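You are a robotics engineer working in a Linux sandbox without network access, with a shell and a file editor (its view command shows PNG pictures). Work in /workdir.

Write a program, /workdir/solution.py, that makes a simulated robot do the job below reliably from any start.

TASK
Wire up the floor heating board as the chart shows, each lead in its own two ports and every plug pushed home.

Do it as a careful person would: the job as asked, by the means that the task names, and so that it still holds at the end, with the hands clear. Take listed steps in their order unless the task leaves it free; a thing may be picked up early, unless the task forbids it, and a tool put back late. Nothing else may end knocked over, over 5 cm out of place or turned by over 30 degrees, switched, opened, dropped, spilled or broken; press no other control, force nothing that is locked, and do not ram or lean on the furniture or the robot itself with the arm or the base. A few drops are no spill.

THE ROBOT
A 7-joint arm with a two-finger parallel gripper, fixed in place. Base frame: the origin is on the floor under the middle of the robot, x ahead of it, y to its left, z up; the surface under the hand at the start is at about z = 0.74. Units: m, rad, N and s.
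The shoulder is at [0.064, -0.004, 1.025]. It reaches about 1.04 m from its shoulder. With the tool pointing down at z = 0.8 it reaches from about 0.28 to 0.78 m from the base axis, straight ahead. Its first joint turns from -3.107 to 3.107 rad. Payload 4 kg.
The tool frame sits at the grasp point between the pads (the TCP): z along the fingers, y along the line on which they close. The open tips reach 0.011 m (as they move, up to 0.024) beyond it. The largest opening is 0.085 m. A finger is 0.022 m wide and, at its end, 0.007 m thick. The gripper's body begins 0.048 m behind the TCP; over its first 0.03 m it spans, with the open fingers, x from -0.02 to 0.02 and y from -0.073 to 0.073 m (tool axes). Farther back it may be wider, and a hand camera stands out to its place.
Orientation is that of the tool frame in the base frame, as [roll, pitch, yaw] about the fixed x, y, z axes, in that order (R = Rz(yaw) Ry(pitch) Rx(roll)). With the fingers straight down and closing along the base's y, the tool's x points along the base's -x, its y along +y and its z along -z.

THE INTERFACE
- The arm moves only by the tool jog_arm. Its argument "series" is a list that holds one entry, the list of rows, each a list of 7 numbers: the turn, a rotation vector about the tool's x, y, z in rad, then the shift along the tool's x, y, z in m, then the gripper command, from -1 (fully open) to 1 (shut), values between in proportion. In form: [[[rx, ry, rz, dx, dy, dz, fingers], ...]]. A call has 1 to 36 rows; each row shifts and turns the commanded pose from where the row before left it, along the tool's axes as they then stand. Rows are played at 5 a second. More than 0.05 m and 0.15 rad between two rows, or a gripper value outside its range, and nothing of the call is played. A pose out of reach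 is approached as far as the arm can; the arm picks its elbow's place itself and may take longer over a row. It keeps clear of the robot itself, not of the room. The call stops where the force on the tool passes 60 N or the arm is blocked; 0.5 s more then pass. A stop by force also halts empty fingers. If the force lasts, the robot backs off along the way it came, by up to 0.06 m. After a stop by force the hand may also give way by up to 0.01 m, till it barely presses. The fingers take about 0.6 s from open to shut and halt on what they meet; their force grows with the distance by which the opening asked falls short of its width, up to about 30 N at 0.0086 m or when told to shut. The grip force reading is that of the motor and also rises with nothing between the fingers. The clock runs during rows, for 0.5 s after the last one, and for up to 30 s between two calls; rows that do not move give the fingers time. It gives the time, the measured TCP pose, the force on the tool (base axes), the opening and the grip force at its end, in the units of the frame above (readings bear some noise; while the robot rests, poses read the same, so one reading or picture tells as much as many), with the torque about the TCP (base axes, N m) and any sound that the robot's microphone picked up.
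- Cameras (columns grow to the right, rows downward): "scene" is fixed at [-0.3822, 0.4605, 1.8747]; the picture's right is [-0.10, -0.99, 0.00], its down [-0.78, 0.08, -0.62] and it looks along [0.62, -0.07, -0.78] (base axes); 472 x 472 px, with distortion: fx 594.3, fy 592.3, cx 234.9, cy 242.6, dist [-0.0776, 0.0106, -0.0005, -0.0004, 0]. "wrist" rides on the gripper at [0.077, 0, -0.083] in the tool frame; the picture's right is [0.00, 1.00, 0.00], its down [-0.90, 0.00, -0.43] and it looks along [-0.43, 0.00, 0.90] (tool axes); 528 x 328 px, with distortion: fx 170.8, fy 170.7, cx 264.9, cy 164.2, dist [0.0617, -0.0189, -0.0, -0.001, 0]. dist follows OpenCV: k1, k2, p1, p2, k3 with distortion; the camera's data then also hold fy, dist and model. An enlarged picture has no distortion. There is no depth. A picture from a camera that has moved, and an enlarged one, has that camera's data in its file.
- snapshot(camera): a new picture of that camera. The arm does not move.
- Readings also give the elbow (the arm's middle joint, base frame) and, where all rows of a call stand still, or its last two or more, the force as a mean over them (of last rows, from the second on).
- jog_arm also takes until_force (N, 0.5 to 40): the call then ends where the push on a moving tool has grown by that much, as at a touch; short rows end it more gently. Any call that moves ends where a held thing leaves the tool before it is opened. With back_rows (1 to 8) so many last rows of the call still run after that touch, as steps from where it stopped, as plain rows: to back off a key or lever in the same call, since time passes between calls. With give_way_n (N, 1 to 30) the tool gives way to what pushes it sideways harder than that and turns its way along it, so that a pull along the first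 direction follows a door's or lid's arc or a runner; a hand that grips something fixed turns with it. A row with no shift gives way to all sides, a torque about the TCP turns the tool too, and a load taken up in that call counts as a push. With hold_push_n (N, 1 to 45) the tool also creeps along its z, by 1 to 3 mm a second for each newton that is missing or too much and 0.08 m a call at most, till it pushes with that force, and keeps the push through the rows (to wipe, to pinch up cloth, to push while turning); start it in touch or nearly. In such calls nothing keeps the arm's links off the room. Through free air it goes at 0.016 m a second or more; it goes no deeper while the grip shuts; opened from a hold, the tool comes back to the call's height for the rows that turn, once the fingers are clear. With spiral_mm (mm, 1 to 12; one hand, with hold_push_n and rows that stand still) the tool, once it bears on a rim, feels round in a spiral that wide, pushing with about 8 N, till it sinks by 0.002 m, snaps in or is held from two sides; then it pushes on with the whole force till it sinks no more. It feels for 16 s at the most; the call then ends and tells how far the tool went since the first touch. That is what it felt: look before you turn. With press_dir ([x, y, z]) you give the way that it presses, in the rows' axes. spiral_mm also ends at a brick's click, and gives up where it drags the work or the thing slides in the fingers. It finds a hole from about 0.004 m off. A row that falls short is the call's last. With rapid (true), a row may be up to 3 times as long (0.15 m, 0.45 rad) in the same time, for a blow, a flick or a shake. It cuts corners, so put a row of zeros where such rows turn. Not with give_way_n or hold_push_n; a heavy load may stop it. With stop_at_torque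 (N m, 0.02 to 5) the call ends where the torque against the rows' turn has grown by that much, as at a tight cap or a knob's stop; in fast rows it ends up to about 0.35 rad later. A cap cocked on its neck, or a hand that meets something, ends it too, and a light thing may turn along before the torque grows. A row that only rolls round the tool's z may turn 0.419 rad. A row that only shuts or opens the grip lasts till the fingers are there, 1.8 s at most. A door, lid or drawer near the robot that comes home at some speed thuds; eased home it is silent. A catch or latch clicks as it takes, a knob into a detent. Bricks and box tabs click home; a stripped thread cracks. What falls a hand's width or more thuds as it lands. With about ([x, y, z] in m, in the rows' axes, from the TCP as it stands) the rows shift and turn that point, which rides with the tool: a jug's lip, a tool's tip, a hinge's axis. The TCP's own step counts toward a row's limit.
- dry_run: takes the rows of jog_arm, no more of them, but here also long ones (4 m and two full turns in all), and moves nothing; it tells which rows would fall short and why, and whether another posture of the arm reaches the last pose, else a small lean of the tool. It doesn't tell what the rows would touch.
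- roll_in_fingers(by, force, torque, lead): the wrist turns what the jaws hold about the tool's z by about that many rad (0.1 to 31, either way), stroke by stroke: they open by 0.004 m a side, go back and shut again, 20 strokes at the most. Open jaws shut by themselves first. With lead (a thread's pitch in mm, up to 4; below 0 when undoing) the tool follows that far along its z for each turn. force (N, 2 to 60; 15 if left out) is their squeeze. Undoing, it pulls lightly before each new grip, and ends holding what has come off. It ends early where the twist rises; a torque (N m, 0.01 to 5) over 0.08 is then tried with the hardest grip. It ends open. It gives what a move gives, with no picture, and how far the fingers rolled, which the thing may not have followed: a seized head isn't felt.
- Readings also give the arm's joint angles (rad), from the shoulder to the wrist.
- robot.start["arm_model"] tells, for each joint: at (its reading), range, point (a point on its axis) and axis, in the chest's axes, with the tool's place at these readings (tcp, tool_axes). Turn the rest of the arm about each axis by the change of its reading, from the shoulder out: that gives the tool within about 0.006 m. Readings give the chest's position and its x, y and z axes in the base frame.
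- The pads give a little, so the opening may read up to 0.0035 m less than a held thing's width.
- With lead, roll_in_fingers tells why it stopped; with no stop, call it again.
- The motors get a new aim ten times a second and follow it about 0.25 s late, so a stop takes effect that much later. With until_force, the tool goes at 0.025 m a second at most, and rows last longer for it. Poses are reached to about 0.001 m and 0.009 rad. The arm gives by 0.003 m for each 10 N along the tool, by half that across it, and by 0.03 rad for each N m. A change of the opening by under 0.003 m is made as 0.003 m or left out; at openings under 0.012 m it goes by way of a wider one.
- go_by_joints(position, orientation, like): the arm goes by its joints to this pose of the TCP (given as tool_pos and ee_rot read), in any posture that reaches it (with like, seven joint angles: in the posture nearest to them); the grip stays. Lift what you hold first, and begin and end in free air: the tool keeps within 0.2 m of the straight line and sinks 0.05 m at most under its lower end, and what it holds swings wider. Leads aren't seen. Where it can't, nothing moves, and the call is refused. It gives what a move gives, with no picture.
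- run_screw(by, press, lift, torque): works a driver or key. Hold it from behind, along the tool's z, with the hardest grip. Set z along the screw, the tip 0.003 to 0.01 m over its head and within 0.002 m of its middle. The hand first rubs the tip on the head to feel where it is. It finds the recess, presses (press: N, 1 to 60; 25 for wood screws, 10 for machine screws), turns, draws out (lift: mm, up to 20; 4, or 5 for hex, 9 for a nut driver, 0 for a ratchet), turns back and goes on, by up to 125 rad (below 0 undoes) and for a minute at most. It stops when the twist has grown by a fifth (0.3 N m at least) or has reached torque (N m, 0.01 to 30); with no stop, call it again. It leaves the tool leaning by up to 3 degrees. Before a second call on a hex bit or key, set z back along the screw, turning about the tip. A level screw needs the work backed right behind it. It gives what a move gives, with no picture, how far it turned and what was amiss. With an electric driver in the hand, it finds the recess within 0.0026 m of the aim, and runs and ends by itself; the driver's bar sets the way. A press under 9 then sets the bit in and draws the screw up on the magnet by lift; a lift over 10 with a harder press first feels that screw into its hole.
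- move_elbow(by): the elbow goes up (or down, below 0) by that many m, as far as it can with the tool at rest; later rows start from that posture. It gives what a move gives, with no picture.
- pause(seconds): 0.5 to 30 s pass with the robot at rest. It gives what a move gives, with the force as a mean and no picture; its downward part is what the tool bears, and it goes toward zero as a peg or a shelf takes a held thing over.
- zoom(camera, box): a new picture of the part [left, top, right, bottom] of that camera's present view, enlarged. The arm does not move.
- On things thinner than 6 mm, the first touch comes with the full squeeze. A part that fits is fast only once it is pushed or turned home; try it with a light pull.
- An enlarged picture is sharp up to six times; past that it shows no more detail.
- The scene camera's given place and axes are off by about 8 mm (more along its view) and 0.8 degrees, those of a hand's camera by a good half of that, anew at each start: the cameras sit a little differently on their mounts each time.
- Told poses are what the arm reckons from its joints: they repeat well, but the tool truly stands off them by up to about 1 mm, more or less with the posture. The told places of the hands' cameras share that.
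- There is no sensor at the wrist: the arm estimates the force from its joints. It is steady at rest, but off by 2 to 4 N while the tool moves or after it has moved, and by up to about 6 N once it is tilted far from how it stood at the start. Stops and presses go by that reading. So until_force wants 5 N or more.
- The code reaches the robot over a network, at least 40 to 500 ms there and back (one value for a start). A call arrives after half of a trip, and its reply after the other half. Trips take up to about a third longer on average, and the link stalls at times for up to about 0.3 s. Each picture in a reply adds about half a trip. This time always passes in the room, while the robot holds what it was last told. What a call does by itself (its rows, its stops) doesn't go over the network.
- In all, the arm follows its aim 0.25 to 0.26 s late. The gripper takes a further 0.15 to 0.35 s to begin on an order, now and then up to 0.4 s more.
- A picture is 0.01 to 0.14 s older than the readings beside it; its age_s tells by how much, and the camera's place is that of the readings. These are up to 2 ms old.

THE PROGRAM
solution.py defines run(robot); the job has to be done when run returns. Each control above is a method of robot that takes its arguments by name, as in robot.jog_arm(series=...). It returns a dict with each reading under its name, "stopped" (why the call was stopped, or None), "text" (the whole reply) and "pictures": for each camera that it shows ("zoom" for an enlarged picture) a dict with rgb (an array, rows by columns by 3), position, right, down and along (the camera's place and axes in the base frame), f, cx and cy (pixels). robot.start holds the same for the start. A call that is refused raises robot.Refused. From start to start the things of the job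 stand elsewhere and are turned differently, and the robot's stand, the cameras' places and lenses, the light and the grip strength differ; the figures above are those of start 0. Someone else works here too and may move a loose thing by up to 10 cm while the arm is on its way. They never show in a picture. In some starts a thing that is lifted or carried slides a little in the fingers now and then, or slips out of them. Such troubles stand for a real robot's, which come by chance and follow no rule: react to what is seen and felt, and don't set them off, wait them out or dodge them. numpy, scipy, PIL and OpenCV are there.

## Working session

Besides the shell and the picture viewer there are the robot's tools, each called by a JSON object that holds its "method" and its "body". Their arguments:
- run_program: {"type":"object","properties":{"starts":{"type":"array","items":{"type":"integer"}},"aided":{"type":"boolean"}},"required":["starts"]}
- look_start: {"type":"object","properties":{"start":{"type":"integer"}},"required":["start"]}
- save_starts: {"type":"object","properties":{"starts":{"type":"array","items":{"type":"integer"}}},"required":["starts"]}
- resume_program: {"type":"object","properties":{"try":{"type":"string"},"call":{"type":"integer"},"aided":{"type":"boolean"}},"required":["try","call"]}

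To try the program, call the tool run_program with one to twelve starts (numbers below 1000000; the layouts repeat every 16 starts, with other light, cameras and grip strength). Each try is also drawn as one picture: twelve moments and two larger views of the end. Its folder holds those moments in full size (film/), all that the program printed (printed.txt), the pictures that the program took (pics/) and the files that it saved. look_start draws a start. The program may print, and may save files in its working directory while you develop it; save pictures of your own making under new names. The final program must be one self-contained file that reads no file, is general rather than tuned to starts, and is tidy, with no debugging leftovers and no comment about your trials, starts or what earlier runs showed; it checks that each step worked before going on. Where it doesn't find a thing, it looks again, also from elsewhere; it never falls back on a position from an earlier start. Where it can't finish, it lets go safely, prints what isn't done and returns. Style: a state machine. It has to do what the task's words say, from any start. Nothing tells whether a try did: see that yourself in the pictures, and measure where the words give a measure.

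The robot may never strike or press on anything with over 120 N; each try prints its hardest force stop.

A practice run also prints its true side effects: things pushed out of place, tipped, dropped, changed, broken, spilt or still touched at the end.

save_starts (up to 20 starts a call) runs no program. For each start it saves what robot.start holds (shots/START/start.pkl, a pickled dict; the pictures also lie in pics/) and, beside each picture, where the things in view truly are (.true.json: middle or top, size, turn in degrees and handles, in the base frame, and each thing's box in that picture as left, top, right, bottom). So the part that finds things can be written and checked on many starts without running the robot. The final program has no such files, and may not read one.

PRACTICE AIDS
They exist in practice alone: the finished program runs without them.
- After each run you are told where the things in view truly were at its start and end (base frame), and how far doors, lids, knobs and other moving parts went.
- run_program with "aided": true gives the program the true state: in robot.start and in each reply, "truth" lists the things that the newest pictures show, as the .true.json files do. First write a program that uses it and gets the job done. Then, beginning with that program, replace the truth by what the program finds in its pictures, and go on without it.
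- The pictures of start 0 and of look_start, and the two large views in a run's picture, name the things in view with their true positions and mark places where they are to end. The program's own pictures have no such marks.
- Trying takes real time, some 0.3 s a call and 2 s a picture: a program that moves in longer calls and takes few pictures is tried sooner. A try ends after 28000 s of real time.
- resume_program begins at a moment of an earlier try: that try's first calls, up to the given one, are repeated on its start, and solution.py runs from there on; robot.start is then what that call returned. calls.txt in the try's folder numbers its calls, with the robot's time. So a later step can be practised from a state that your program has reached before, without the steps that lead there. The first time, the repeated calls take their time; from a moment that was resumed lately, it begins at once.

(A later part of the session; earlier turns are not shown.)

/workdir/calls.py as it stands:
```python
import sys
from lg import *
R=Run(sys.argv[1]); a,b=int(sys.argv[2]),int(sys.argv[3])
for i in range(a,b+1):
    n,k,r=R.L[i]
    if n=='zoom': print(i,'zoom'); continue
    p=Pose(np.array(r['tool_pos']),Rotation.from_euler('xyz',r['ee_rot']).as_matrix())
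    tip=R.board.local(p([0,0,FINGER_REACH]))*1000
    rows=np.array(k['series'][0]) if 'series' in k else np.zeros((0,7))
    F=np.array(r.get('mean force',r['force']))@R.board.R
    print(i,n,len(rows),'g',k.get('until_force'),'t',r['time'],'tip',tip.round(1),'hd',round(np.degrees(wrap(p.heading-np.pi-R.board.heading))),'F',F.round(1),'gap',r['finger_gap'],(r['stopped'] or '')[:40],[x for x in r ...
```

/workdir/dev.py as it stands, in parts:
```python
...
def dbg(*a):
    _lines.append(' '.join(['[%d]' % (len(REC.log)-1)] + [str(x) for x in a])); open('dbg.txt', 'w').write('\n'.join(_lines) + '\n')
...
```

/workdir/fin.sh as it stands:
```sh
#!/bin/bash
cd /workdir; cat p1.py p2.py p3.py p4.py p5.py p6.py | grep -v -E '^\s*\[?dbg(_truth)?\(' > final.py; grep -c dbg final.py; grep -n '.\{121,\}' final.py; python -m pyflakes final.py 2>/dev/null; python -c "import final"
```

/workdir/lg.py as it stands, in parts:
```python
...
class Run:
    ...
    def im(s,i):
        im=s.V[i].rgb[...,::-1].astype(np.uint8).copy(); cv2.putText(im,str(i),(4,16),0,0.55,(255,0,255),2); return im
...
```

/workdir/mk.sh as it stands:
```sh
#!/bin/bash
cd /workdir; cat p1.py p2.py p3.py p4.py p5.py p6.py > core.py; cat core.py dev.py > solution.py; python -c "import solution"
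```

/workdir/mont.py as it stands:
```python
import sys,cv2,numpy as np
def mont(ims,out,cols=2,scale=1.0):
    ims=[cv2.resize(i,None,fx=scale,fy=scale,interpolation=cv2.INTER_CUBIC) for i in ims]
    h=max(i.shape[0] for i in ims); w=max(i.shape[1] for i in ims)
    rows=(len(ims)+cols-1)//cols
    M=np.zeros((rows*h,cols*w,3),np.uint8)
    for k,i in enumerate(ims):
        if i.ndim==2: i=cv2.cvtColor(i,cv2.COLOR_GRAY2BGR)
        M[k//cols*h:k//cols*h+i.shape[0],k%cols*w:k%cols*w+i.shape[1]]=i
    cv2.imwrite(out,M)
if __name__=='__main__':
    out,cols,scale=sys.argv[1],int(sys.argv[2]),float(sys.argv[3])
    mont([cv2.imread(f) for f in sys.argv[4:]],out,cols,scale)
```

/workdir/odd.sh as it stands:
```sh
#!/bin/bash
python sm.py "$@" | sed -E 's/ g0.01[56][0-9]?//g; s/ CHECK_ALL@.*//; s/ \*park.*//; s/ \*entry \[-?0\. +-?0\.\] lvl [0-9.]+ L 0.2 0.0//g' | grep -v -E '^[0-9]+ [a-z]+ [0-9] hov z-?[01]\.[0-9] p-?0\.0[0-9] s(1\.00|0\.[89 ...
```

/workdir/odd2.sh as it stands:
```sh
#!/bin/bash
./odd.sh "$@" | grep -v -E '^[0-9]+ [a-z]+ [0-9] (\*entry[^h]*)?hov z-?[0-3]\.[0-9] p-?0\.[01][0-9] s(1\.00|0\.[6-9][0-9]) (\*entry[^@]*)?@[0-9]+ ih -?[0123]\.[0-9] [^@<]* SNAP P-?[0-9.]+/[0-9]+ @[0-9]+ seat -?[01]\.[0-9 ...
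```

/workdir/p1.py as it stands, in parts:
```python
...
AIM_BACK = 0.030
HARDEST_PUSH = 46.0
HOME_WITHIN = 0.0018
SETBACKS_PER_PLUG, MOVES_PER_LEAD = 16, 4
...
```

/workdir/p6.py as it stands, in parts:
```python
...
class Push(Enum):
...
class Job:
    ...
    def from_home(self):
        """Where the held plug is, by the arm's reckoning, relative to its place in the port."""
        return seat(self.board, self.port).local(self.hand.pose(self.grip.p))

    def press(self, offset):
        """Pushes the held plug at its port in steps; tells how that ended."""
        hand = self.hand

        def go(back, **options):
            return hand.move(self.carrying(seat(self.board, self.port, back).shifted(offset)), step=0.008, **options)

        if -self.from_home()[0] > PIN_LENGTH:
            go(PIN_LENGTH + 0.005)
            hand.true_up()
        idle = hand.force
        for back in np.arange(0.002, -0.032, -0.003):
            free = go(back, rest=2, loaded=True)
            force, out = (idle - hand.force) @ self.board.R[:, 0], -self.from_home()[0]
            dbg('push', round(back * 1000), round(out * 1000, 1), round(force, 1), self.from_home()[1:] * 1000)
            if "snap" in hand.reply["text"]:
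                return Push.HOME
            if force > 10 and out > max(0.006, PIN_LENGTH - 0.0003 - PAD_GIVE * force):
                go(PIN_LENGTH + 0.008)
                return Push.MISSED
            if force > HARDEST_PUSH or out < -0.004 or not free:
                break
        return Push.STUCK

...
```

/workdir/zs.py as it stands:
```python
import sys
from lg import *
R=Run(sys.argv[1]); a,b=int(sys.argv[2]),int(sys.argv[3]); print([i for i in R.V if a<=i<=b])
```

View /workdir/v/a.png

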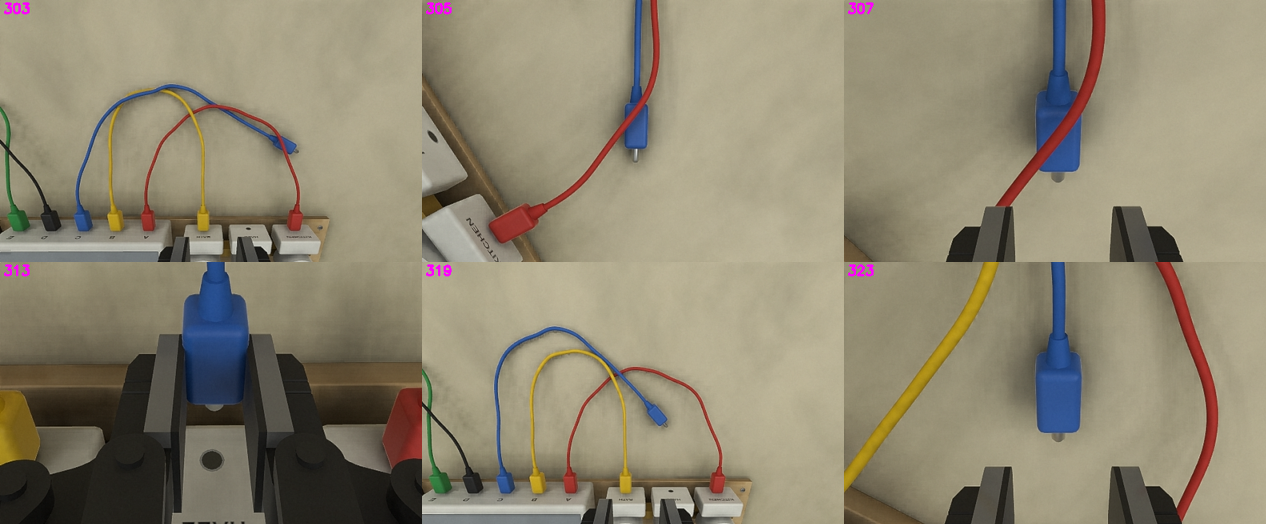

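{"method": "run_program", "body": {"starts": [250014,260015,270001,280010,290005,300007,310011,320012,330003,340004,350006,360008]}}

```text
start 250014: the program ran to its end; ended at 659 s after 376 calls; force stops 0; side effects: none; picture: runs/026_start250014/film.png
truly, at the start (base frame, m): red lead middle [0.219, 0.369, 0.743]; red plug middle [0.27, 0.48, 0.748], turned -52.0 degrees; red plug middle [0.339, 0.391, 0.748], turned -52.0 degrees; blue lead middle [0.045, 0.441, 0.743]; blue plug middle [0.112, 0.544, 0.748], turned -60.0 degrees; blue plug middle [0.167, 0.446, 0.748], turned -60.0 degrees; yellow lead middle [0.431, 0.185, 0.743]; yellow plug middle [0.455, 0.304, 0.748], turned -40.0 degrees; yellow plug middle [0.543, 0.235, 0.748], turned -40.0 degrees; green lead middle [0.537, 0.04, 0.743]; green plug middle [0.498, 0.156, 0.748], turned -9.0 degrees; green plug middle [0.609, 0.139, 0.748], turned -9.0 degrees; black lead middle [0.358, 0.236, 0.744]; black plug middle [0.426, 0.339, 0.748], turned -61.0 degrees; black plug middle [0.48, 0.241, 0.748], turned -60.0 degrees
truly, at the end (base frame, m): red lead middle [0.249, 0.442, 0.762]; red plug middle [0.244, 0.584, 0.785], turned -45.0 degrees; red plug middle [0.391, 0.437, 0.785], turned -46.0 degrees; blue lead middle [0.307, 0.388, 0.769]; blue plug middle [0.29, 0.538, 0.785], turned -45.0 degrees; blue plug middle [0.456, 0.372, 0.785], turned -46.0 degrees; yellow lead middle [0.306, 0.373, 0.762]; yellow plug middle [0.336, 0.492, 0.785], turned -45.0 degrees; yellow plug middle [0.424, 0.404, 0.785], turned -45.0 degrees; green lead middle [0.481, 0.196, 0.765]; green plug middle [0.522, 0.307, 0.785], turned -45.0 degrees; green plug middle [0.589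, 0.24, 0.785], turned -45.0 degrees; black lead middle [0.508, 0.225, 0.777]; black plug middle [0.488, 0.34, 0.785], turned -48.0 degrees; black plug middle [0.666, 0.161, 0.785], turned -44.0 degrees
All ten plugs are home.

start 260015: the program ran to its end; ended at 533 s after 324 calls; force stops 0; side effects: none; picture: runs/026_start260015/film.png
truly, at the start (base frame, m): red lead middle [0.232, 0.245, 0.742]; red plug middle [0.279, 0.358, 0.748], turned -50.0 degrees; red plug middle [0.352, 0.272, 0.748], turned -50.0 degrees; blue lead middle [0.112, 0.372, 0.742]; blue plug middle [0.082, 0.49, 0.748], turned -13.0 degrees; blue plug middle [0.191, 0.464, 0.748], turned -13.0 degrees; yellow lead middle [0.313, 0.261, 0.744]; yellow plug middle [0.372, 0.368, 0.748], turned -56.0 degrees; yellow plug middle [0.435, 0.276, 0.748], turned -56.0 degrees; green lead middle [0.532, 0.012, 0.743]; green plug middle [0.597, 0.108, 0.748], turned -62.0 degrees; green plug middle [0.655, 0.029, 0.748], turned -62.0 degrees; black lead middle [0.473, 0.132, 0.743]; black plug middle [0.509, 0.25, 0.748], turned -39.0 degrees; black plug middle [0.582, 0.178, 0.748], turned -41.0 degrees
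truly, at the end (base frame, m): red lead middle [0.249, 0.44, 0.768]; red plug middle [0.244, 0.584, 0.785], turned -45.0 degrees; red plug middle [0.391, 0.437, 0.785], turned -45.0 degrees; blue lead middle [0.307, 0.388, 0.768]; blue plug middle [0.29, 0.537, 0.785], turned -44.0 degrees; blue plug middle [0.456, 0.372, 0.785], turned -46.0 degrees; yellow lead middle [0.306, 0.373, 0.762]; yellow plug middle [0.335, 0.491, 0.785], turned -45.0 degrees; yellow plug middle [0.424, 0.404, 0.785], turned -45.0 degrees; green lead middle [0.48, 0.199, 0.763]; green plug middle [0.522, 0.307, 0.785], turned -45.0 degrees; green plug middle [0.589, 0.24, 0.785], turned -45.0 degrees; black lead middle [0.516, 0.188, 0.763]; black plug middle [0.489, 0.339, 0.785], turned -45.0 degrees; black plug middle [0.666, 0.162, 0.785], turned -45.0 degrees; wiring chart middle [0.581, 0.651, 0.873], turned -34.0 degrees
All ten plugs are home.

start 270001: the program ran to its end; ended at 531 s after 317 calls; force stops 0; side effects: none; picture: runs/026_start270001/film.png
truly, at the start (base frame, m): red lead middle [0.424, 0.18, 0.741]; red plug middle [0.408, 0.301, 0.748], turned -20.0 degrees; red plug middle [0.513, 0.263, 0.748], turned -20.0 degrees; blue lead middle [0.377, 0.322, 0.743]; blue plug middle [0.355, 0.442, 0.748], turned -17.0 degrees; blue plug middle [0.462, 0.41, 0.748], turned -17.0 degrees; yellow lead middle [0.602, 0.171, 0.743]; yellow plug middle [0.642, 0.286, 0.748], turned -46.0 degrees; yellow plug middle [0.719, 0.206, 0.748], turned -46.0 degrees; green lead middle [0.657, -0.045, 0.742]; green plug middle [0.712, 0.064, 0.748], turned -54.0 degrees; green plug middle [0.778, -0.026, 0.748], turned -54.0 degrees; black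 lead middle [0.652, 0.11, 0.744]; black plug middle [0.682, 0.235, 0.748], turned -37.0 degrees; black plug middle [0.758, 0.152, 0.748], turned -36.0 degrees
truly, at the end (base frame, m): red lead middle [0.443, 0.397, 0.761]; red plug middle [0.421, 0.548, 0.785], turned -44.0 degrees; red plug middle [0.568, 0.401, 0.785], turned -45.0 degrees; blue lead middle [0.479, 0.364, 0.764]; blue plug middle [0.467, 0.502, 0.785], turned -45.0 degrees; blue plug middle [0.633, 0.336, 0.785], turned -45.0 degrees; yellow lead middle [0.483, 0.338, 0.763]; yellow plug middle [0.513, 0.456, 0.785], turned -45.0 degrees; yellow plug middle [0.601, 0.369, 0.785], turned -45.0 degrees; green lead middle [0.657, 0.162, 0.764]; green plug middle [0.698, 0.271, 0.785], turned -45.0 degrees; green plug middle [0.765, 0.203, 0.785], turned -45.0 degrees; black lead middle [0.685, 0.189, 0.776]; black plug middle [0.665, 0.304, 0.785], turned -48.0 degrees; black plug middle [0.843, 0.125, 0.785], turned -43.0 degrees
All ten plugs are home.

start 280010: the program ran to its end; ended at 607 s after 358 calls; force stops 0; side effects: none; picture: runs/026_start280010/film.png
truly, at the start (base frame, m): red lead middle [0.315, 0.251, 0.745]; red plug middle [0.344, 0.371, 0.748], turned -52.0 degrees; red plug middle [0.463, 0.245, 0.748], turned -74.0 degrees; blue lead middle [0.132, 0.476, 0.743]; blue plug middle [0.215, 0.565, 0.748], turned -70.0 degrees; blue plug middle [0.253, 0.46, 0.748], turned -70.0 degrees; yellow lead middle [0.403, 0.223, 0.744]; yellow plug middle [0.422, 0.344, 0.748], turned -38.0 degrees; yellow plug middle [0.512, 0.278, 0.748], turned -36.0 degrees; green lead middle [0.445, 0.016, 0.741]; green plug middle [0.508, 0.121,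 0.748], turned -58.0 degrees; green plug middle [0.567, 0.026, 0.748], turned -58.0 degrees; black lead middle [0.386, 0.217, 0.744]; black plug middle [0.468, 0.311, 0.748], turned -66.0 degrees; black plug middle [0.507, 0.203, 0.748], turned -70.0 degrees
truly, at the end (base frame, m): red lead middle [0.285, 0.406, 0.762]; red plug middle [0.28, 0.548, 0.785], turned -44.0 degrees; red plug middle [0.427, 0.401, 0.785], turned -45.0 degrees; blue lead middle [0.344, 0.355, 0.762]; blue plug middle [0.326, 0.502, 0.785], turned -45.0 degrees; blue plug middle [0.491, 0.336, 0.785], turned -46.0 degrees; yellow lead middle [0.341, 0.338, 0.763]; yellow plug middle [0.372, 0.457, 0.785], turned -45.0 degrees; yellow plug middle [0.459, 0.369, 0.785], turned -45.0 degrees; green lead middle [0.516, 0.162, 0.763]; green plug middle [0.557, 0.271, 0.785], turned -45.0 degrees; green plug middle [0.624, 0.204, 0.785], turned -45.0 degrees; black lead middle [0.549, 0.152, 0.768]; black plug middle [0.524, 0.304, 0.785], turned -45.0 degrees; black plug middle [0.702, 0.126, 0.785], turned -45.0 degrees; wiring chart middle [0.637, 0.571, 0.873], turned -44.0 degrees
All ten plugs are home.

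start 290005: the program ran to its end; ended at 709 s after 373 calls; force stops 0; side effects: none; picture: runs/026_start290005/film.png
truly, at the start (base frame, m): red lead middle [0.395, 0.179, 0.744]; red plug middle [0.454, 0.29, 0.748], turned -51.0 degrees; red plug middle [0.513, 0.194, 0.748], turned -54.0 degrees; blue lead middle [0.29, 0.233, 0.743]; blue plug middle [0.294, 0.355, 0.748], turned -29.0 degrees; blue plug middle [0.392, 0.3, 0.748], turned -31.0 degrees; yellow lead middle [0.456, 0.131, 0.743]; yellow plug middle [0.479, 0.252, 0.748], turned -39.0 degrees; yellow plug middle [0.566, 0.182, 0.748], turned -39.0 degrees; green lead middle [0.658, -0.132, 0.743]; green plug middle [0.653, -0.01, 0.748], turned -25.0 degrees; green plug middle [0.755, -0.057, 0.748], turned -25.0 degrees; black lead middle [0.539, -0.01, 0.743]; black plug middle [0.537, 0.112, 0.748], turned -27.0 degrees; black plug middle [0.637, 0.062, 0.748], turned -27.0 degrees
truly, at the end (base frame, m): red lead middle [0.357, 0.335, 0.771]; red plug middle [0.351, 0.478, 0.785], turned -44.0 degrees; red plug middle [0.497, 0.331, 0.785], turned -45.0 degrees; blue lead middle [0.419, 0.281, 0.762]; blue plug middle [0.396, 0.432, 0.785], turned -45.0 degrees; blue plug middle [0.562, 0.266, 0.785], turned -46.0 degrees; yellow lead middle [0.412, 0.267, 0.763]; yellow plug middle [0.442, 0.385, 0.785], turned -45.0 degrees; yellow plug middle [0.53, 0.298, 0.785], turned -45.0 degrees; green lead middle [0.586, 0.092, 0.763]; green plug middle [0.628, 0.201, 0.785], turned -45.0 degrees; green plug middle [0.695, 0.134, 0.785], turned -45.0 degrees; black lead middle [0.622, 0.082, 0.763]; black plug middle [0.595, 0.233, 0.785], turned -44.0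 degrees; black plug middle [0.773, 0.056, 0.785], turned -45.0 degrees
All ten plugs are home.

start 300007: the program ran to its end; ended at 659 s after 404 calls; force stops 0; side effects: none; picture: runs/026_start300007/film.png
truly, at the start (base frame, m): red lead middle [0.395, 0.212, 0.743]; red plug middle [0.437, 0.329, 0.748], turned -48.0 degrees; red plug middle [0.511, 0.243, 0.748], turned -44.0 degrees; blue lead middle [0.258, 0.302, 0.743]; blue plug middle [0.286, 0.421, 0.748], turned -41.0 degrees; blue plug middle [0.371, 0.348, 0.748], turned -41.0 degrees; yellow lead middle [0.447, 0.137, 0.746]; yellow plug middle [0.466, 0.258, 0.748], turned -35.0 degrees; yellow plug middle [0.552, 0.193, 0.748], turned -32.0 degrees; green lead middle [0.74, -0.123, 0.743]; green plug middle [0.709, -0.005, 0.748], turned -13.0 degrees; green plug middle [0.818, -0.029, 0.748], turned -13.0 degrees; black lead middle [0.516, 0.062, 0.743]; black plug middle [0.589, 0.155, 0.748], turned -67.0 degrees; black plug middle [0.64, 0.06, 0.748], turned -65.0 degrees
truly, at the end (base frame, m): red lead middle [0.372, 0.341, 0.766]; red plug middle [0.35, 0.478, 0.785], turned -45.0 degrees; red plug middle [0.497, 0.331, 0.785], turned -45.0 degrees; blue lead middle [0.412, 0.29, 0.761]; blue plug middle [0.396, 0.432, 0.785], turned -45.0 degrees; blue plug middle [0.562, 0.266, 0.785], turned -46.0 degrees; yellow lead middle [0.412, 0.271, 0.763]; yellow plug middle [0.442, 0.385, 0.785], turned -45.0 degrees; yellow plug middle [0.529, 0.297, 0.785], turned -45.0 degrees; green lead middle [0.585, 0.093, 0.763]; green plug middle [0.628, 0.201, 0.785], turned -45.0 degrees; green plug middle [0.695, 0.134, 0.785], turned -46.0 degrees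; black lead middle [0.622, 0.082, 0.762]; black plug middle [0.595, 0.233, 0.785], turned -45.0 degrees; black plug middle [0.773, 0.056, 0.785], turned -45.0 degrees; wiring chart middle [0.725, 0.532, 0.873], turned -49.0 degrees
All ten plugs are home.

start 310011: the program ran to its end; ended at 590 s after 335 calls; force stops 0; side effects: none; picture: runs/026_start310011/film.png
truly, at the start (base frame, m): red lead middle [0.312, 0.284, 0.74]; red plug middle [0.349, 0.397, 0.748], turned -46.0 degrees; red plug middle [0.432, 0.318, 0.748], turned -49.0 degrees; blue lead middle [0.186, 0.515, 0.743]; blue plug middle [0.258, 0.614, 0.748], turned -63.0 degrees; blue plug middle [0.308, 0.514, 0.748], turned -63.0 degrees; yellow lead middle [0.405, 0.28, 0.744]; yellow plug middle [0.47, 0.389, 0.748], turned -54.0 degrees; yellow plug middle [0.522, 0.289, 0.748], turned -56.0 degrees; green lead middle [0.652, 0.095, 0.743]; green plug middle [0.747, 0.171, 0.748], turned -79.0 degrees; green plug middle [0.769, 0.061, 0.748], turned -79.0 degrees; black lead middle [0.447, 0.195, 0.744]; black plug middle [0.504, 0.315, 0.748], turned -47.0 degrees; black plug middle [0.557, 0.213, 0.748], turned -45.0 degrees
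truly, at the end (base frame, m): red lead middle [0.355, 0.476, 0.767]; red plug middle [0.35, 0.619, 0.785], turned -45.0 degrees; red plug middle [0.497, 0.472, 0.785], turned -45.0 degrees; blue lead middle [0.413, 0.424, 0.768]; blue plug middle [0.396, 0.573, 0.785], turned -44.0 degrees; blue plug middle [0.562, 0.407, 0.785], turned -46.0 degrees; yellow lead middle [0.417, 0.404, 0.762]; yellow plug middle [0.442, 0.527, 0.785], turned -44.0 degrees; yellow plug middle [0.53, 0.439, 0.785], turned -44.0 degrees; green lead middle [0.587, 0.233, 0.762]; green plug middle [0.627, 0.342, 0.785], turned -45.0 degrees; green plug middle [0.695, 0.275, 0.785], turned -45.0 degrees; black lead middle [0.613, 0.228, 0.769]; black plug middle [0.595, 0.375, 0.785], turned -45.0 degrees; black plug middle [0.772, 0.198, 0.785], turned -48.0 degrees
All ten plugs are home.

start 320012: the program ran to its end; ended at 506 s after 322 calls; force stops 0; side effects: none; picture: runs/026_start320012/film.png
truly, at the start (base frame, m): red lead middle [0.256, 0.315, 0.745]; red plug middle [0.305, 0.425, 0.749], turned -54.0 degrees; red plug middle [0.378, 0.338, 0.748], turned -51.0 degrees; blue lead middle [0.183, 0.359, 0.741]; blue plug middle [0.137, 0.475, 0.748], turned -7.0 degrees; blue plug middle [0.252, 0.457, 0.748], turned -5.0 degrees; yellow lead middle [0.264, 0.429, 0.743]; yellow plug middle [0.325, 0.535, 0.748], turned -57.0 degrees; yellow plug middle [0.386, 0.44, 0.748], turned -57.0 degrees; green lead middle [0.541, 0.052, 0.743]; green plug middle [0.555, 0.173, 0.748], turned -34.0 degrees; green plug middle [0.648, 0.111, 0.748], turned -34.0 degrees; black lead middle [0.461, 0.248, 0.743]; black plug middle [0.498, 0.365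, 0.748], turned -45.0 degrees; black plug middle [0.578, 0.286, 0.748], turned -45.0 degrees
truly, at the end (base frame, m): red lead middle [0.249, 0.511, 0.765]; red plug middle [0.244, 0.654, 0.785], turned -44.0 degrees; red plug middle [0.391, 0.508, 0.785], turned -46.0 degrees; blue lead middle [0.307, 0.459, 0.769]; blue plug middle [0.29, 0.609, 0.785], turned -45.0 degrees; blue plug middle [0.456, 0.442, 0.785], turned -45.0 degrees; yellow lead middle [0.304, 0.446, 0.762]; yellow plug middle [0.336, 0.562, 0.785], turned -45.0 degrees; yellow plug middle [0.424, 0.475, 0.785], turned -45.0 degrees; green lead middle [0.48, 0.269, 0.763]; green plug middle [0.522, 0.377, 0.785], turned -45.0 degrees; green plug middle [0.589, 0.31, 0.785], turned -45.0 degrees; black lead middle [0.516, 0.259, 0.762]; black plug middle [0.489, 0.41, 0.785], turned -45.0 degrees; black plug middle [0.667, 0.232, 0.785], turned -45.0 degrees
All ten plugs are home.

start 330003: the program ran to its end; ended at 603 s after 341 calls; force stops 0; side effects: none; picture: runs/026_start330003/film.png
truly, at the start (base frame, m): red lead middle [0.241, 0.301, 0.743]; red plug middle [0.253, 0.419, 0.748], turned -38.0 degrees; red plug middle [0.358, 0.357, 0.748], turned -38.0 degrees; blue lead middle [0.065, 0.573, 0.743]; blue plug middle [0.111, 0.687, 0.748], turned -49.0 degrees; blue plug middle [0.184, 0.602, 0.748], turned -49.0 degrees; yellow lead middle [0.267, 0.307, 0.744]; yellow plug middle [0.33, 0.413, 0.748], turned -58.0 degrees; yellow plug middle [0.394, 0.308, 0.748], turned -63.0 degrees; green lead middle [0.559, 0.057, 0.743]; green plug middle [0.589, 0.175, 0.748], turned -42.0 degrees; green plug middle [0.673, 0.101, 0.748],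 turned -41.0 degrees; black lead middle [0.383, 0.209, 0.743]; black plug middle [0.444, 0.315, 0.748], turned -57.0 degrees; black plug middle [0.505, 0.221, 0.748], turned -57.0 degrees; wiring chart middle [0.574, 0.675, 0.873], turned -40.0 degrees
truly, at the end (base frame, m): red lead middle [0.214, 0.475, 0.768]; red plug middle [0.209, 0.619, 0.785], turned -45.0 degrees; red plug middle [0.356, 0.472, 0.785], turned -45.0 degrees; blue lead middle [0.272, 0.424, 0.768]; blue plug middle [0.255, 0.573, 0.785], turned -44.0 degrees; blue plug middle [0.421, 0.407, 0.785], turned -46.0 degrees; yellow lead middle [0.271, 0.409, 0.762]; yellow plug middle [0.3, 0.527, 0.785], turned -45.0 degrees; yellow plug middle [0.388, 0.44, 0.785], turned -45.0 degrees; green lead middle [0.444, 0.234, 0.763]; green plug middle [0.486, 0.342, 0.785], turned -45.0 degrees; green plug middle [0.553, 0.275, 0.785], turned -45.0 degrees; black lead middle [0.48, 0.224, 0.762]; black plug middle [0.454, 0.375, 0.785], turned -45.0 degrees; black plug middle [0.631, 0.197, 0.785], turned -45.0 degrees; wiring chart middle [0.574, 0.675, 0.873], turned -40.0 degrees
All ten plugs are home.

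start 340004: the program ran to its end; ended at 738 s after 375 calls; force stops 0; side effects: none; picture: runs/026_start340004/film.png
truly, at the start (base frame, m): red lead middle [0.311, 0.234, 0.742]; red plug middle [0.388, 0.33, 0.748], turned -66.0 degrees; red plug middle [0.433, 0.228, 0.748], turned -66.0 degrees; blue lead middle [0.297, 0.334, 0.743]; blue plug middle [0.297, 0.43, 0.748], turned -10.0 degrees; blue plug middle [0.407, 0.41, 0.748], turned -10.0 degrees; yellow lead middle [0.461, 0.2, 0.743]; yellow plug middle [0.473, 0.322, 0.748], turned -33.0 degrees; yellow plug middle [0.567, 0.261, 0.748], turned -33.0 degrees; green lead middle [0.505, 0.03, 0.741]; green plug middle [0.576, 0.13, 0.748], turned -62.0 degrees; green plug middle [0.627, 0.03, 0.748], turned -63.0 degrees; black lead middle [0.58, 0.097, 0.743]; black plug middle [0.615, 0.214, 0.748], turned -44.0 degrees; black plug middle [0.696, 0.136, 0.748], turned -44.0 degrees
truly, at the end (base frame, m): red lead middle [0.356, 0.407, 0.762]; red plug middle [0.35, 0.548, 0.785], turned -45.0 degrees; red plug middle [0.497, 0.401, 0.785], turned -45.0 degrees; blue lead middle [0.408, 0.367, 0.763]; blue plug middle [0.396, 0.502, 0.785], turned -44.0 degrees; blue plug middle [0.562, 0.336, 0.785], turned -45.0 degrees; yellow lead middle [0.411, 0.338, 0.763]; yellow plug middle [0.442, 0.456, 0.785], turned -45.0 degrees; yellow plug middle [0.53, 0.369, 0.785], turned -45.0 degrees; green lead middle [0.587, 0.162, 0.763]; green plug middle [0.628, 0.271, 0.785], turned -45.0 degrees; green plug middle [0.695, 0.204, 0.785], turned -45.0 degrees; black lead middle [0.621, 0.153, 0.763]; black plug middle [0.595, 0.304, 0.785], turned -44.0 degrees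; black plug middle [0.772, 0.126, 0.785], turned -45.0 degrees; wiring chart middle [0.753, 0.5, 0.873], turned -43.0 degrees
All ten plugs are home.

start 350006: the program ran to its end; ended at 654 s after 372 calls; force stops 0; side effects: none; picture: runs/026_start350006/film.png
truly, at the start (base frame, m): red lead middle [0.233, 0.311, 0.742]; red plug middle [0.302, 0.412, 0.748], turned -62.0 degrees; red plug middle [0.355, 0.313, 0.748], turned -62.0 degrees; blue lead middle [0.081, 0.569, 0.743]; blue plug middle [0.131, 0.68, 0.748], turned -51.0 degrees; blue plug middle [0.201, 0.593, 0.748], turned -51.0 degrees; yellow lead middle [0.331, 0.347, 0.743]; yellow plug middle [0.387, 0.456, 0.748], turned -55.0 degrees; yellow plug middle [0.452, 0.365, 0.748], turned -55.0 degrees; green lead middle [0.458, 0.135, 0.744]; green plug middle [0.483, 0.255, 0.748], turned -39.0 degrees; green plug middle [0.57, 0.185, 0.748], turned -39.0 degrees; black lead middle [0.397, 0.18, 0.743]; black plug middle [0.434, 0.296, 0.748], turned -45.0 degrees; black plug middle [0.513, 0.217, 0.748], turned -45.0 degrees
truly, at the end (base frame, m): red lead middle [0.252, 0.51, 0.762]; red plug middle [0.244, 0.654, 0.785], turned -44.0 degrees; red plug middle [0.391, 0.508, 0.785], turned -45.0 degrees; blue lead middle [0.307, 0.459, 0.768]; blue plug middle [0.29, 0.609, 0.785], turned -45.0 degrees; blue plug middle [0.456, 0.443, 0.785], turned -46.0 degrees; yellow lead middle [0.306, 0.444, 0.762]; yellow plug middle [0.336, 0.563, 0.785], turned -45.0 degrees; yellow plug middle [0.424, 0.475, 0.785], turned -45.0 degrees; green lead middle [0.48, 0.269, 0.762]; green plug middle [0.521, 0.377, 0.785], turned -45.0 degrees; green plug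 middle [0.589, 0.31, 0.785], turned -45.0 degrees; black lead middle [0.513, 0.257, 0.77]; black plug middle [0.489, 0.41, 0.785], turned -44.0 degrees; black plug middle [0.666, 0.232, 0.785], turned -45.0 degrees; wiring chart middle [0.586, 0.695, 0.873], turned -41.0 degrees
All ten plugs are home.

start 360008: the program ran to its end; ended at 610 s after 371 calls; force stops 0; side effects: none; picture: runs/026_start360008/film.png
truly, at the start (base frame, m): red lead middle [0.344, 0.161, 0.738]; red plug middle [0.368, 0.28, 0.748], turned -39.0 degrees; red plug middle [0.456, 0.21, 0.748], turned -39.0 degrees; blue lead middle [0.215, 0.335, 0.742]; blue plug middle [0.275, 0.441, 0.748], turned -57.0 degrees; blue plug middle [0.337, 0.348, 0.748], turned -57.0 degrees; yellow lead middle [0.393, 0.268, 0.743]; yellow plug middle [0.434, 0.384, 0.748], turned -47.0 degrees; yellow plug middle [0.511, 0.301, 0.748], turned -47.0 degrees; green lead middle [0.624, 0.011, 0.743]; green plug middle [0.722, 0.083, 0.748], turned -81.0 degrees; green plug middle [0.74, -0.028, 0.748], turned -81.0 degrees; black lead middle [0.524, 0.142, 0.743]; black plug middle [0.609, 0.23, 0.748], turned -71.0 degrees; black plug middle [0.645, 0.124, 0.748], turned -71.0 degrees
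truly, at the end (base frame, m): red lead middle [0.355, 0.406, 0.762]; red plug middle [0.35, 0.548, 0.785], turned -44.0 degrees; red plug middle [0.497, 0.401, 0.785], turned -45.0 degrees; blue lead middle [0.413, 0.353, 0.768]; blue plug middle [0.396, 0.503, 0.785], turned -45.0 degrees; blue plug middle [0.562, 0.336, 0.785], turned -45.0 degrees; yellow lead middle [0.412, 0.339, 0.762]; yellow plug middle [0.442, 0.457, 0.785], turned -45.0 degrees; yellow plug middle [0.53, 0.369, 0.785], turned -45.0 degrees; green lead middle [0.586, 0.163, 0.763]; green plug middle [0.627, 0.271, 0.785], turned -45.0 degrees; green plug middle [0.695, 0.204, 0.785], turned -45.0 degrees; black lead middle [0.621, 0.153, 0.763]; black plug middle [0.595, 0.304, 0.785], turned -45.0 degrees; black plug middle [0.772, 0.127, 0.785], turned -45.0 degrees
All ten plugs are home.
```

```bash
cd /workdir; ./odd2.sh $(cd runs; ls -d 026_*); grep -h heard runs/02[56]*/dbg.txt | grep -v "'heard: snap'\]" | cut -c1-60 | head; cat runs/02[3-6]*/dbg.txt | grep -o 'seated \[ *[-0-9.]*' | awk '{print $NF}' | tr -d '[' | sort -n | sed -n '1,5p;$p' | tr '\n' ' '; ./fin.sh; cp final.py final_v5a.py
```

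```text
== 026_start250014
222 yellow 4 hov z-0.1 p-0.01 s0.91 < stopped in row 6: force > @233 ih 0.1 1.3 0.5 p-0.00 s1.00 h 0.5 -0.4 P3.4/26 SNAP P-0.3/24 @246 seat 0.6 s0.97
276 blue 1 hov z0.1 p-0.01 s0.98 *entry [20. -0.] lvl 5.0 @286 ih -4.8 1.3 -0.2 p-0.02 s1.00 h -0.1 -0.3 SET_DOWN@286 *spot [-0.049  0.236] [-0.11  0.22] < stopped in row 8: force > < None ['heard: thud']>
== 026_start260015
== 026_start270001
236 yellow 4 hov z-0.0 p-0.01 s0.92 < stopped in row 6: force > @247 ih -1.2 -0.5 -0.0 p-0.07 s1.00 h -0.1 -0.2 P3.9/21 SNAP P-0.3/18 @258 seat 1.1 s1.00
== 026_start280010
== 026_start290005
273 blue 1 hov z0.4 p-0.01 s0.88 *entry [-24.  -0.] lvl 5.0 @283 ih 2.7 1.7 2.4 p0.23 s0.30 h- SET_DOWN@283 *spot [-0.041  0.237] [-0.11  0.22]
== 026_start300007
169 red 0 hov z0.3 p-0.00 s1.00 @179 ih 7.3 -0.3 1.9 p0.02 s1.00 h 0.3 -0.6 SET_DOWN@179 *spot [-0.037  0.3  ] [-0.08  0.28] < stopped in row 8: force >
305 blue 1 hov z0.2 p-0.01 s0.82 *entry [48. -0.] lvl 1.6 @315 ih -7.1 -0.5 -0.3 p-0.02 s1.00 h 0.1 -0.6 SET_DOWN@315 *spot [-0.051  0.235] [-0.11  0.22]
323 blue 1 hov z6.0 p0.46 s1.00 @333 ih -0.6 -0.3 -0.3 p0.02 s1.00 h 0.1 -0.5 P4.2/21 SNAP P0.3/21 @345 seat 0.5 s0.98
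== 026_start310011
188 red None hov z0.2 p-0.00 s0.89 *entry [ 3. 12.] lvl 5.0 MOVE_ASIDE@195 < None ['heard: thud']>
== 026_start320012
== 026_start330003
== 026_start340004
125 red 3 hov z0.5 p-0.01 s0.56 g0.0177 g0.0177 @135 ih -2.9 1.3 2.1 p-0.08 s0.85 h -0.1 -0.9 P10.2/14 SET_DOWN@146 *spot [-0.052  0.092] [-0.15 -0.01] < stopped in row 8: force >
== 026_start350006
324 blue 1 hov z0.1 p-0.01 s0.83 *entry [43.  0.] lvl 1.5 @334 ih -9.0 0.7 0.3 p-0.02 s1.00 h 0.2 -0.1 SET_DOWN@334 *spot [-0.053  0.236] [-0.11  0.22]
== 026_start360008
[290]       [call 290 jog_arm t=521.8] None ['heard: thud']
[200]       [call 200 jog_arm t=362.9] None ['heard: thud']
-1.7488 -1.6933 -1.5448 -1.3655 -1.328 1.2946 0
```

```bash
cd /workdir; python calls.py 026_start250014 286 292 | cut -c1-150;  python calls.py 026_start310011 194 202 | cut -c1-150; grep -n -E 'seated \[-1\.[2-9]' runs/02[3-6]*/dbg.txt | cut -c1-110; python zs.py 026_start250014 280 298; python zs.py 026_start310011 186 208
```

```text
286 zoom
287 jog_arm 8 g 12 t 515.2 tip [-107.8  219.4   25.3] hd 0 F [ 0.2 -0.3 -0.5] gap 0.0158  []
288 jog_arm 8 g 8 t 518.9 tip [-108.2  219.3  -38.5] hd 0 F [-1.  -0.4  1.3] gap 0.0158 stopped in row 8: the force on the tool  []
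289 jog_arm 1 g None t 520.1 tip [-108.1  219.3  -38.5] hd 0 F [-0.8 -0.4  1.1] gap 0.0261  []
290 jog_arm 5 g None t 521.8 tip [-108.4  218.7  103.6] hd 0 F [ 0.8 -1.4 -1.5] gap 0.0261  ['heard: thud']
291 jog_arm 4 g None t 523.3 tip [-92.1 180.6 177.3] hd 0 F [-0.3  0.6 -0.2] gap 0.0261  []
292 zoom
194 jog_arm 10 g 11 t 349.8 tip [-128.7  -70.6  -37.8] hd -21 F [-2.  -0.4  1. ] gap 0.0261  []
195 jog_arm 2 g None t 351.3 tip [-128.7  -70.7  -37.7] hd -21 F [-1.9 -0.3  1. ] gap 0.016  []
196 jog_arm 5 g 12 t 353.8 tip [-121.4  -60.6  -13.8] hd -21 F [-0.4  0.9  2. ] gap 0.016  []
197 jog_arm 5 g 12 t 356.8 tip [-164.4  -39.   -13.7] hd -15 F [-0.3  0.3  2.2] gap 0.016  []
198 jog_arm 4 g 8 t 358.8 tip [-164.1  -38.2  -38. ] hd -15 F [-2.5 -0.1  7. ] gap 0.016  []
199 jog_arm 1 g None t 360.5 tip [-164.1  -38.2  -38. ] hd -15 F [-1.7  0.7  0.6] gap 0.0261  []
200 jog_arm 5 g None t 362.9 tip [-163.9  -38.7  102.8] hd -15 F [-2.3  1.3  0.9] gap 0.0261  ['heard: thud']
201 jog_arm 6 g None t 365.6 tip [ -91.7 -179.9  177.1] hd 0 F [-1.   0.7  0.2] gap 0.0261  []
202 zoom
runs/023_start719/dbg.txt:303:[318] seated [-1.328   0.2628 -0.2651] 0.9943181818181818
runs/024_start123456/dbg.txt:103:[119] seated [-1.3167  0.1245 -0.4902] 0.9767441860465116
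runs/024_start123456/dbg.txt:329:[348] seated [-1.3655  0.3092 -0.3168] 0.9887005649717514
runs/024_start123490/dbg.txt:220:[239] seated [-1.5448  0.4739 -0.4967] 0.9882352941176471
runs/024_start123490/dbg.txt:319:[343] seated [-1.2711  0.0165 -0.1742] 0.9289940828402367
runs/024_start123575/dbg.txt:359:[377] seated [-1.2402 -0.4032 -0.4677] 0.9482758620689655
runs/024_start123643/dbg.txt:115:[132] seated [-1.6933  0.0251 -0.2803] 0.9767441860465116
runs/024_start123643/dbg.txt:330:[347] seated [-1.7488 -0.1533 -0.2991] 0.9588235294117647
[280, 286, 292, 294, 296, 298]
[186, 188, 190, 192, 202, 204, 206, 208]
```

```bash
cd /workdir; python - <<'E'
from lg import *
A=Run('026_start250014'); B=Run('026_start310011'); C=Run('024_start123643')
mont([A.im(286),A.im(292),A.im(296),B.im(190),B.im(202),C.im(132)],'v/a.png',3,0.9)
E
sed -n '/^\[286\]/,/^\[300\]/p' runs/026_start250014/dbg.txt | cut -c1-150; grep -A6 '^\[20[24]\] red' runs/026_start310011/dbg.txt | cut -c1-130 | head -8; sed -n 105,116p runs/024_start123643/dbg.txt | cut -c1-120
```

```text
[286] in hand [-4.8368  1.2749 -0.1761] [ 0.     -0.0157 -0.0009] 1.0 hole [ 0.     -0.0916 -0.3219]
[286] -- SET_DOWN blue 1 t 510.2
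[286] *spot [-0.049  0.236] [-0.11  0.22]
[288]       [call 288 jog_arm t=518.9] stopped in row 8: the force on the tool changed by as much as was asked; the commanded pose now lies on the row
[289] -- SURVEY blue 1 t 520.1
[290]       [call 290 jog_arm t=521.8] None ['heard: thud']
[294] blue (-0.087 0.200 32 1.00)
[294] green (-0.110 -0.340 23 1.00) (-0.199 -0.199 51 1.00)
[294] order ('blue', 'green') 0.0 set()
[294] -- INSPECT blue 1 t 526.8
[296] plug [0.2615 0.4617 0.7476] -13.542949787640964
[296] *entry [0. 0.] lvl 1.5 L 0.2 0.0
[296] -- PICK_UP blue 1 t 530.7
[298] hover [0.4323 0.0468 0.0844] 0.009334045650406506 0.9733333333333334
[298] *entry [0. 0.] lvl 1.6 L 0.2 0.0
[301] gap 0.0158 [ 0.4392 -0.4546  0.1039]
[301] -- CARRY blue 1 t 539.6
[303] gap 0.0158 F [0.34 0.1  0.56] [ 0.4245 -0.6659 -0.0082] [0.822, 0.86, -0.707, 1.648, -2.225, -0.803, -1.168]
[303] -- AIM blue 1 t 547.6
[304] in hand [-0.5592  1.2837  0.7914] [0.0009 0.0643 0.0012] 1.0 hole [ 0.     -0.0567 -0.5818]
[304] -- PUSH blue 1 t 547.6
[306] push 2 5.0 6.1 [-0.1252 -0.7607]
[307] push -1 3.5 9.2 [-0.2367 -0.775 ]
[308] push -4 -0.2 10.0 [-0.1382 -0.9004]
[309]       [call 309 jog_arm t=554.5] None ['heard: snap']
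[309] push -7 -1.5 11.6 [ 0.004  -1.0022]
[309] -- RELEASE blue 1 t 554.5
[312] -- CHECK_PLUG blue 1 t 557.5
[315] seated [ 0.5237 -0.2847 -0.3357] 0.9941176470588236
[315] -- SURVEY blue 1 t 560.5
[319] green (-0.110 -0.340 23 1.00) (-0.199 -0.198 51 1.00)
[319] order ('green',) 12 set()
[319] -- INSPECT green 7 t 565.8
[321] plug [0.4644 0.1018 0.7474] 6.298630327650173
[321] *entry [0. 0.] lvl 1.5 L 0.2 0.0
[321] -- PICK_UP green 7 t 568.8
[323] hover [-0.1905 -0.1588  0.1956] -0.008315801481858506 1.0
[323] *entry [0. 0.] lvl 1.5 L 0.2 0.0
[326] gap 0.0158 [ 0.1989 -0.1905 -0.5201]
[326] -- CARRY green 7 t 577.7
[328] gap 0.0158 F [-0.05 -0.45  0.05] [ 0.1623 -1.1506 -0.3697] [0.059, 0.829, -0.775, 1.789, -2.251, -0.668, -0.513]
[328] -- AIM green 7 t 590.9
[329] in hand [-0.812   1.4388 -0.1148] [ 0.0006 -0.0237  0.0016] 1.0 hole [-0.      0.1178 -0.4687]
[329] -- PUSH green 7 t 590.9
[331] push 2 5.5 5.5 [ 0.0831 -0.5986]
[332] push -1 4.6 9.2 [ 0.2294 -0.4376]
[333] push -4 3.6 12.9 [-0.1285 -0.5545]
[334]       [call 334 jog_arm t=598.0] None ['heard: snap']
[334] push -7 -0.5 11.5 [-0.063  -0.5495]
[334] -- RELEASE green 7 t 598.0
[337] -- CHECK_PLUG green 7 t 601.2
[340] seated [ 0.5981 -0.1266 -0.4583] 0.9764705882352941
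[340] -- SURVEY green 7 t 604.0
[342] green (-0.105 -0.329 -51 1.00)
[342] order ('green',) 0 {('green', 'black')}
[342] -- INSPECT green 8 t 606.2
[344] plug [0.624  0.0755 0.7474] -96.14168112510073
[344] *entry [0. 0.] lvl 1.5 L 0.2 0.0
[344] -- PICK_UP green 8 t 609.1
[346] hover [ 0.1625 -0.0799  0.0404] -0.004693687501661957 1.0
[346] *entry [0. 0.] lvl 1.5 L 0.2 0.0
[349] gap 0.0158 [ 0.0393 -0.1999  0.2578]
[349] -- CARRY green 8 t 618.2
[351] gap 0.0158 F [0.14 0.51 0.97] [-0.4194  0.2013 -0.0783] [-0.145, 0.915, -0.864, 1.669, -2.25, -0.771, -0.284]
[351] -- AIM green 8 t 630.0
[352] in hand [0.55   1.2335 0.5222] [ 0.0002 -0.0116 -0.0034] 1.0 hole [-0.      0.006  -0.4178]
[352] -- PUSH green 8 t 630.0
[354] push 2 6.3 8.7 [ 0.0165 -0.1329]
[355] push -1 4.9 12.3 [-0.1856 -0.3633]
[356] push -4 4.4 17.7 [-0.1071  0.1834]
[357] push -7 3.9 21.3 [-0.1011  0.2561]
[358] push -10 1.3 24.6 [-0.2434 -0.0502]
[359]       [call 359 jog_arm t=639.5] None ['heard: snap']
[359] push -13 -0.4 24.2 [-0.0776 -0.2514]
[359] -- RELEASE green 8 t 639.5
[362] -- CHECK_PLUG green 8 t 643.0
[365] seated [ 0.5405 -0.055  -0.4921] 0.9529411764705882
[365] -- SURVEY green 8 t 645.7
[365] -- CHECK_ALL green 8 t 645.7
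[367] seated [ 0.2306 -0.2043 -0.2774] 0.9825581395348837
[367] seated [-0.4204 -0.2336 -0.256 ] 0.9770114942528736
[369] seated [ 0.6508 -0.4158 -0.3545] 0.9702380952380952
[369] seated [ 0.4491  1.0283 -0.1438] 0.8941176470588236
[371] seated [ 0.2257  0.0131 -0.2318] 0.9942196531791907
[371] seated [ 0.2868  0.399  -0.259 ] 0.9534883720930233
[371] seated [ 0.6224  0.038  -0.4108] 0.9467455621301775
[373] seated [ 0.7308 -0.6832 -0.3021] 0.9887005649717514
[373] seated [ 0.5901 -0.2777 -0.4109] 0.9705882352941176
[373] seated [ 0.5985 -0.088  -0.259 ] 0.9942528735632183
[373] -- WITHDRAW green 8 t 654.1
[204] red (-0.159 -0.040 -13 1.00) (-0.210 0.179 46 1.00)
[204] blue (-0.082 0.362 -17 1.00) (-0.117 0.256 -17 1.00)
[204] black (-0.076 -0.041 29 1.00)
[204] order ('black', 'blue', 'red') 0.0 {('black', 'green')}
[204] -- INSPECT black 6 t 369.3
[206] plug [0.5472 0.3346 0.7478] -14.69901967559187
[206] *entry [0. 0.] lvl 1.7 L 0.2 0.0
[121] gap 0.0158 F [ 0.84 -3.05 -1.83] [-0.4895 -0.3002  0.298 ] [-0.019, 1.201, -1.204, 1.361, -1.927, -1.131, -0.461]
[121] -- AIM green 7 t 266.6
[122] in hand [0.6511 0.3806 0.227 ] [ 0.0001  0.0021 -0.0014] 1.0 hole [ 0.      0.0203 -0.605 ]
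[122] -- PUSH green 7 t 266.6
[124] push 2 5.6 7.4 [-0.0028 -0.2492]
[125] push -1 4.0 12.5 [-0.0235 -0.4742]
[126]       [call 126 jog_arm t=274.2] None ['heard: snap']
[126] push -4 1.5 12.3 [-0.0219 -0.3685]
[126] -- RELEASE green 7 t 274.2
[129] -- CHECK_PLUG green 7 t 278.5
[132] seated [-1.6933  0.0251 -0.2803] 0.9767441860465116
[132] -- SURVEY green 7 t 282.8
```

View /workdir/v/a.png

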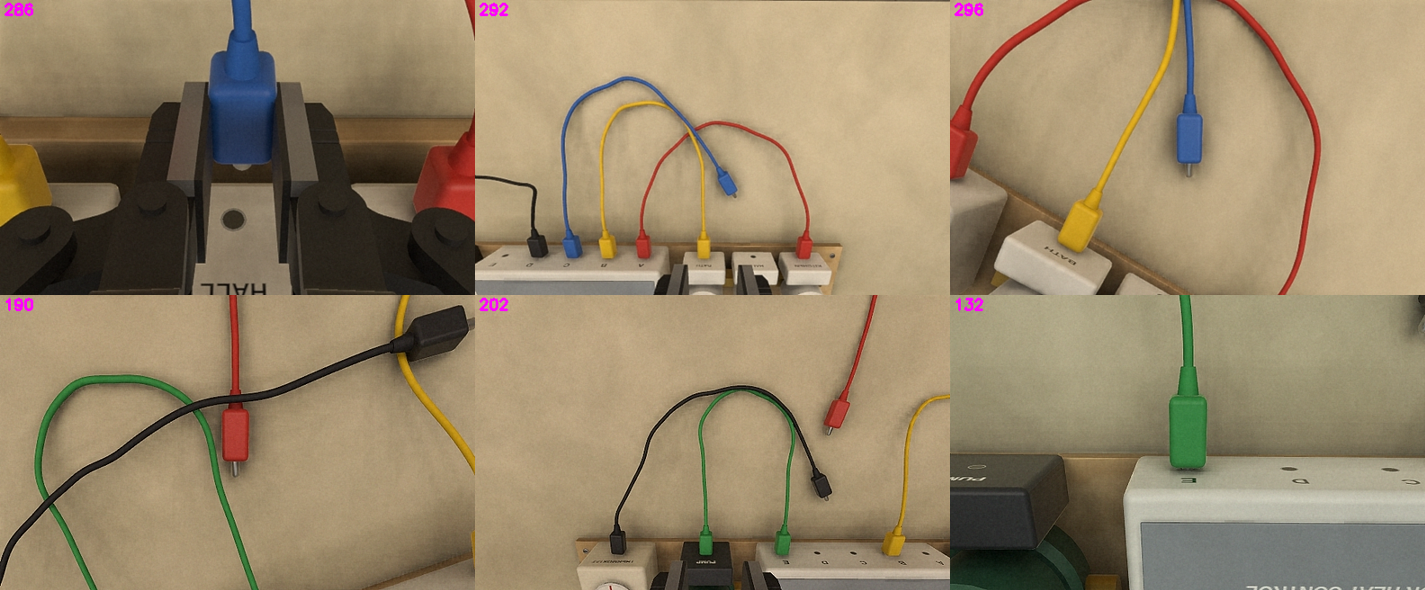

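```bash
cd /workdir; cat > t20.py <<'E'
import re,sys,glob,numpy as np
D=[]
for f in sorted(sum((glob.glob(f'runs/{a}_*/dbg.txt') for a in sys.argv[1:]),[])):
    last=None
    for l in open(f):
        m=re.match(r'\[\d+\] push (\S+) (\S+) (\S+)',l)
        if m: last=(float(m[2]),float(m[3]))
        m=re.match(r'\[\d+\] seated \[ *(\S+).*\] (\S+)',l)
        if m and last and float(m[2])>0.8: D.append((*last,float(m[1]))); last=None
D=np.array(D); print(len(D),'force max',D[:,1].max(),'seat pct',np.percentile(D[:,2],[0,2,10,50,90,100]).round(2))
for lo,hi in ((-9,-2),(-2,-1),(-1,-.5),(-.5,0),(0,.5),(.5,1),(1,9)):
    s=D[(D[:,0]>=lo)&(D[:,0]<hi)]
    if len(s): print('out',lo,hi,len(s),'seat %.2f ± %.2f'%(s[:,2].mean(),s[:,2].std()),'min %.2f'%s[:,2].min(),'F %.1f'%s[:,1].mean())
E
python t20.py 023 024 025 026
```

```text
360 force max 24.6 seat pct [-1.69 -0.9  -0.38  0.37  0.69  1.29]
out -2 -1 19 seat 0.51 ± 0.18 min 0.07 F 16.7
out -1 -0.5 102 seat 0.51 ± 0.23 min -0.31 F 16.1
out -0.5 0 156 seat 0.31 ± 0.34 min -0.65 F 15.7
out 0 0.5 60 seat 0.00 ± 0.45 min -0.80 F 14.1
out 0.5 1 17 seat -0.41 ± 0.47 min -0.99 F 13.6
out 1 9 6 seat -1.23 ± 0.32 min -1.69 F 11.0
```

```bash
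cd /workdir; python - <<'E'
p=open('p6.py').read()
p=p.replace('''            if "snap" in hand.reply["text"]:
                return Push.HOME
''','''            if "snap" in hand.reply["text"]:
                go(back - PUSH_STEP, rest=2, loaded=True)   # the catch takes a little before the stop
                dbg('push', round(back * 1000) - 3, round(-self.from_home()[0] * 1000, 1), round((idle - hand.force) @ self.board.R[:, 0], 1), self.from_home()[1:] * 1000)
                return Push.HOME
''').replace("np.arange(0.002, -0.032, -0.003)","np.arange(0.002, -0.032, -PUSH_STEP)")
open('p6.py','w').write(p)
p=open('p1.py').read()
p=p.replace("HARDEST_PUSH = 46.0\n","PUSH_STEP, HARDEST_PUSH = 0.003, 46.0\n")
open('p1.py','w').write(p)
E
./mk.sh
cat > t21.py <<'E'
import re,sys,glob,numpy as np
for f in sorted(sum((glob.glob(f'runs/{a}_*/dbg.txt') for a in sys.argv[1:]),[])):
    first={};end=[]
    for l in open(f):
        m=re.match(r'\[(\d+)\] -- (\w+) (\w+) (\w+)',l)
        if m: st=m[2];port=m[4]
        m=re.match(r'\[\d+\] seated \[ *(\S+).*\] (\S+)',l)
        if m and st=='CHECK_PLUG': first[int(port)]=float(m[1])
        if m and st=='CHECK_ALL': end.append(float(m[1]))
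    order=[8,9,7,6,3,5,4,0,1,2]; e=dict(zip(order,end[-10:]))
    print(f[5:-8].ljust(16),' '.join('%4.1f/%4.1f'%(first.get(p,9),e.get(p,9)) for p in range(10)))
E
```

```text
(no output)
```

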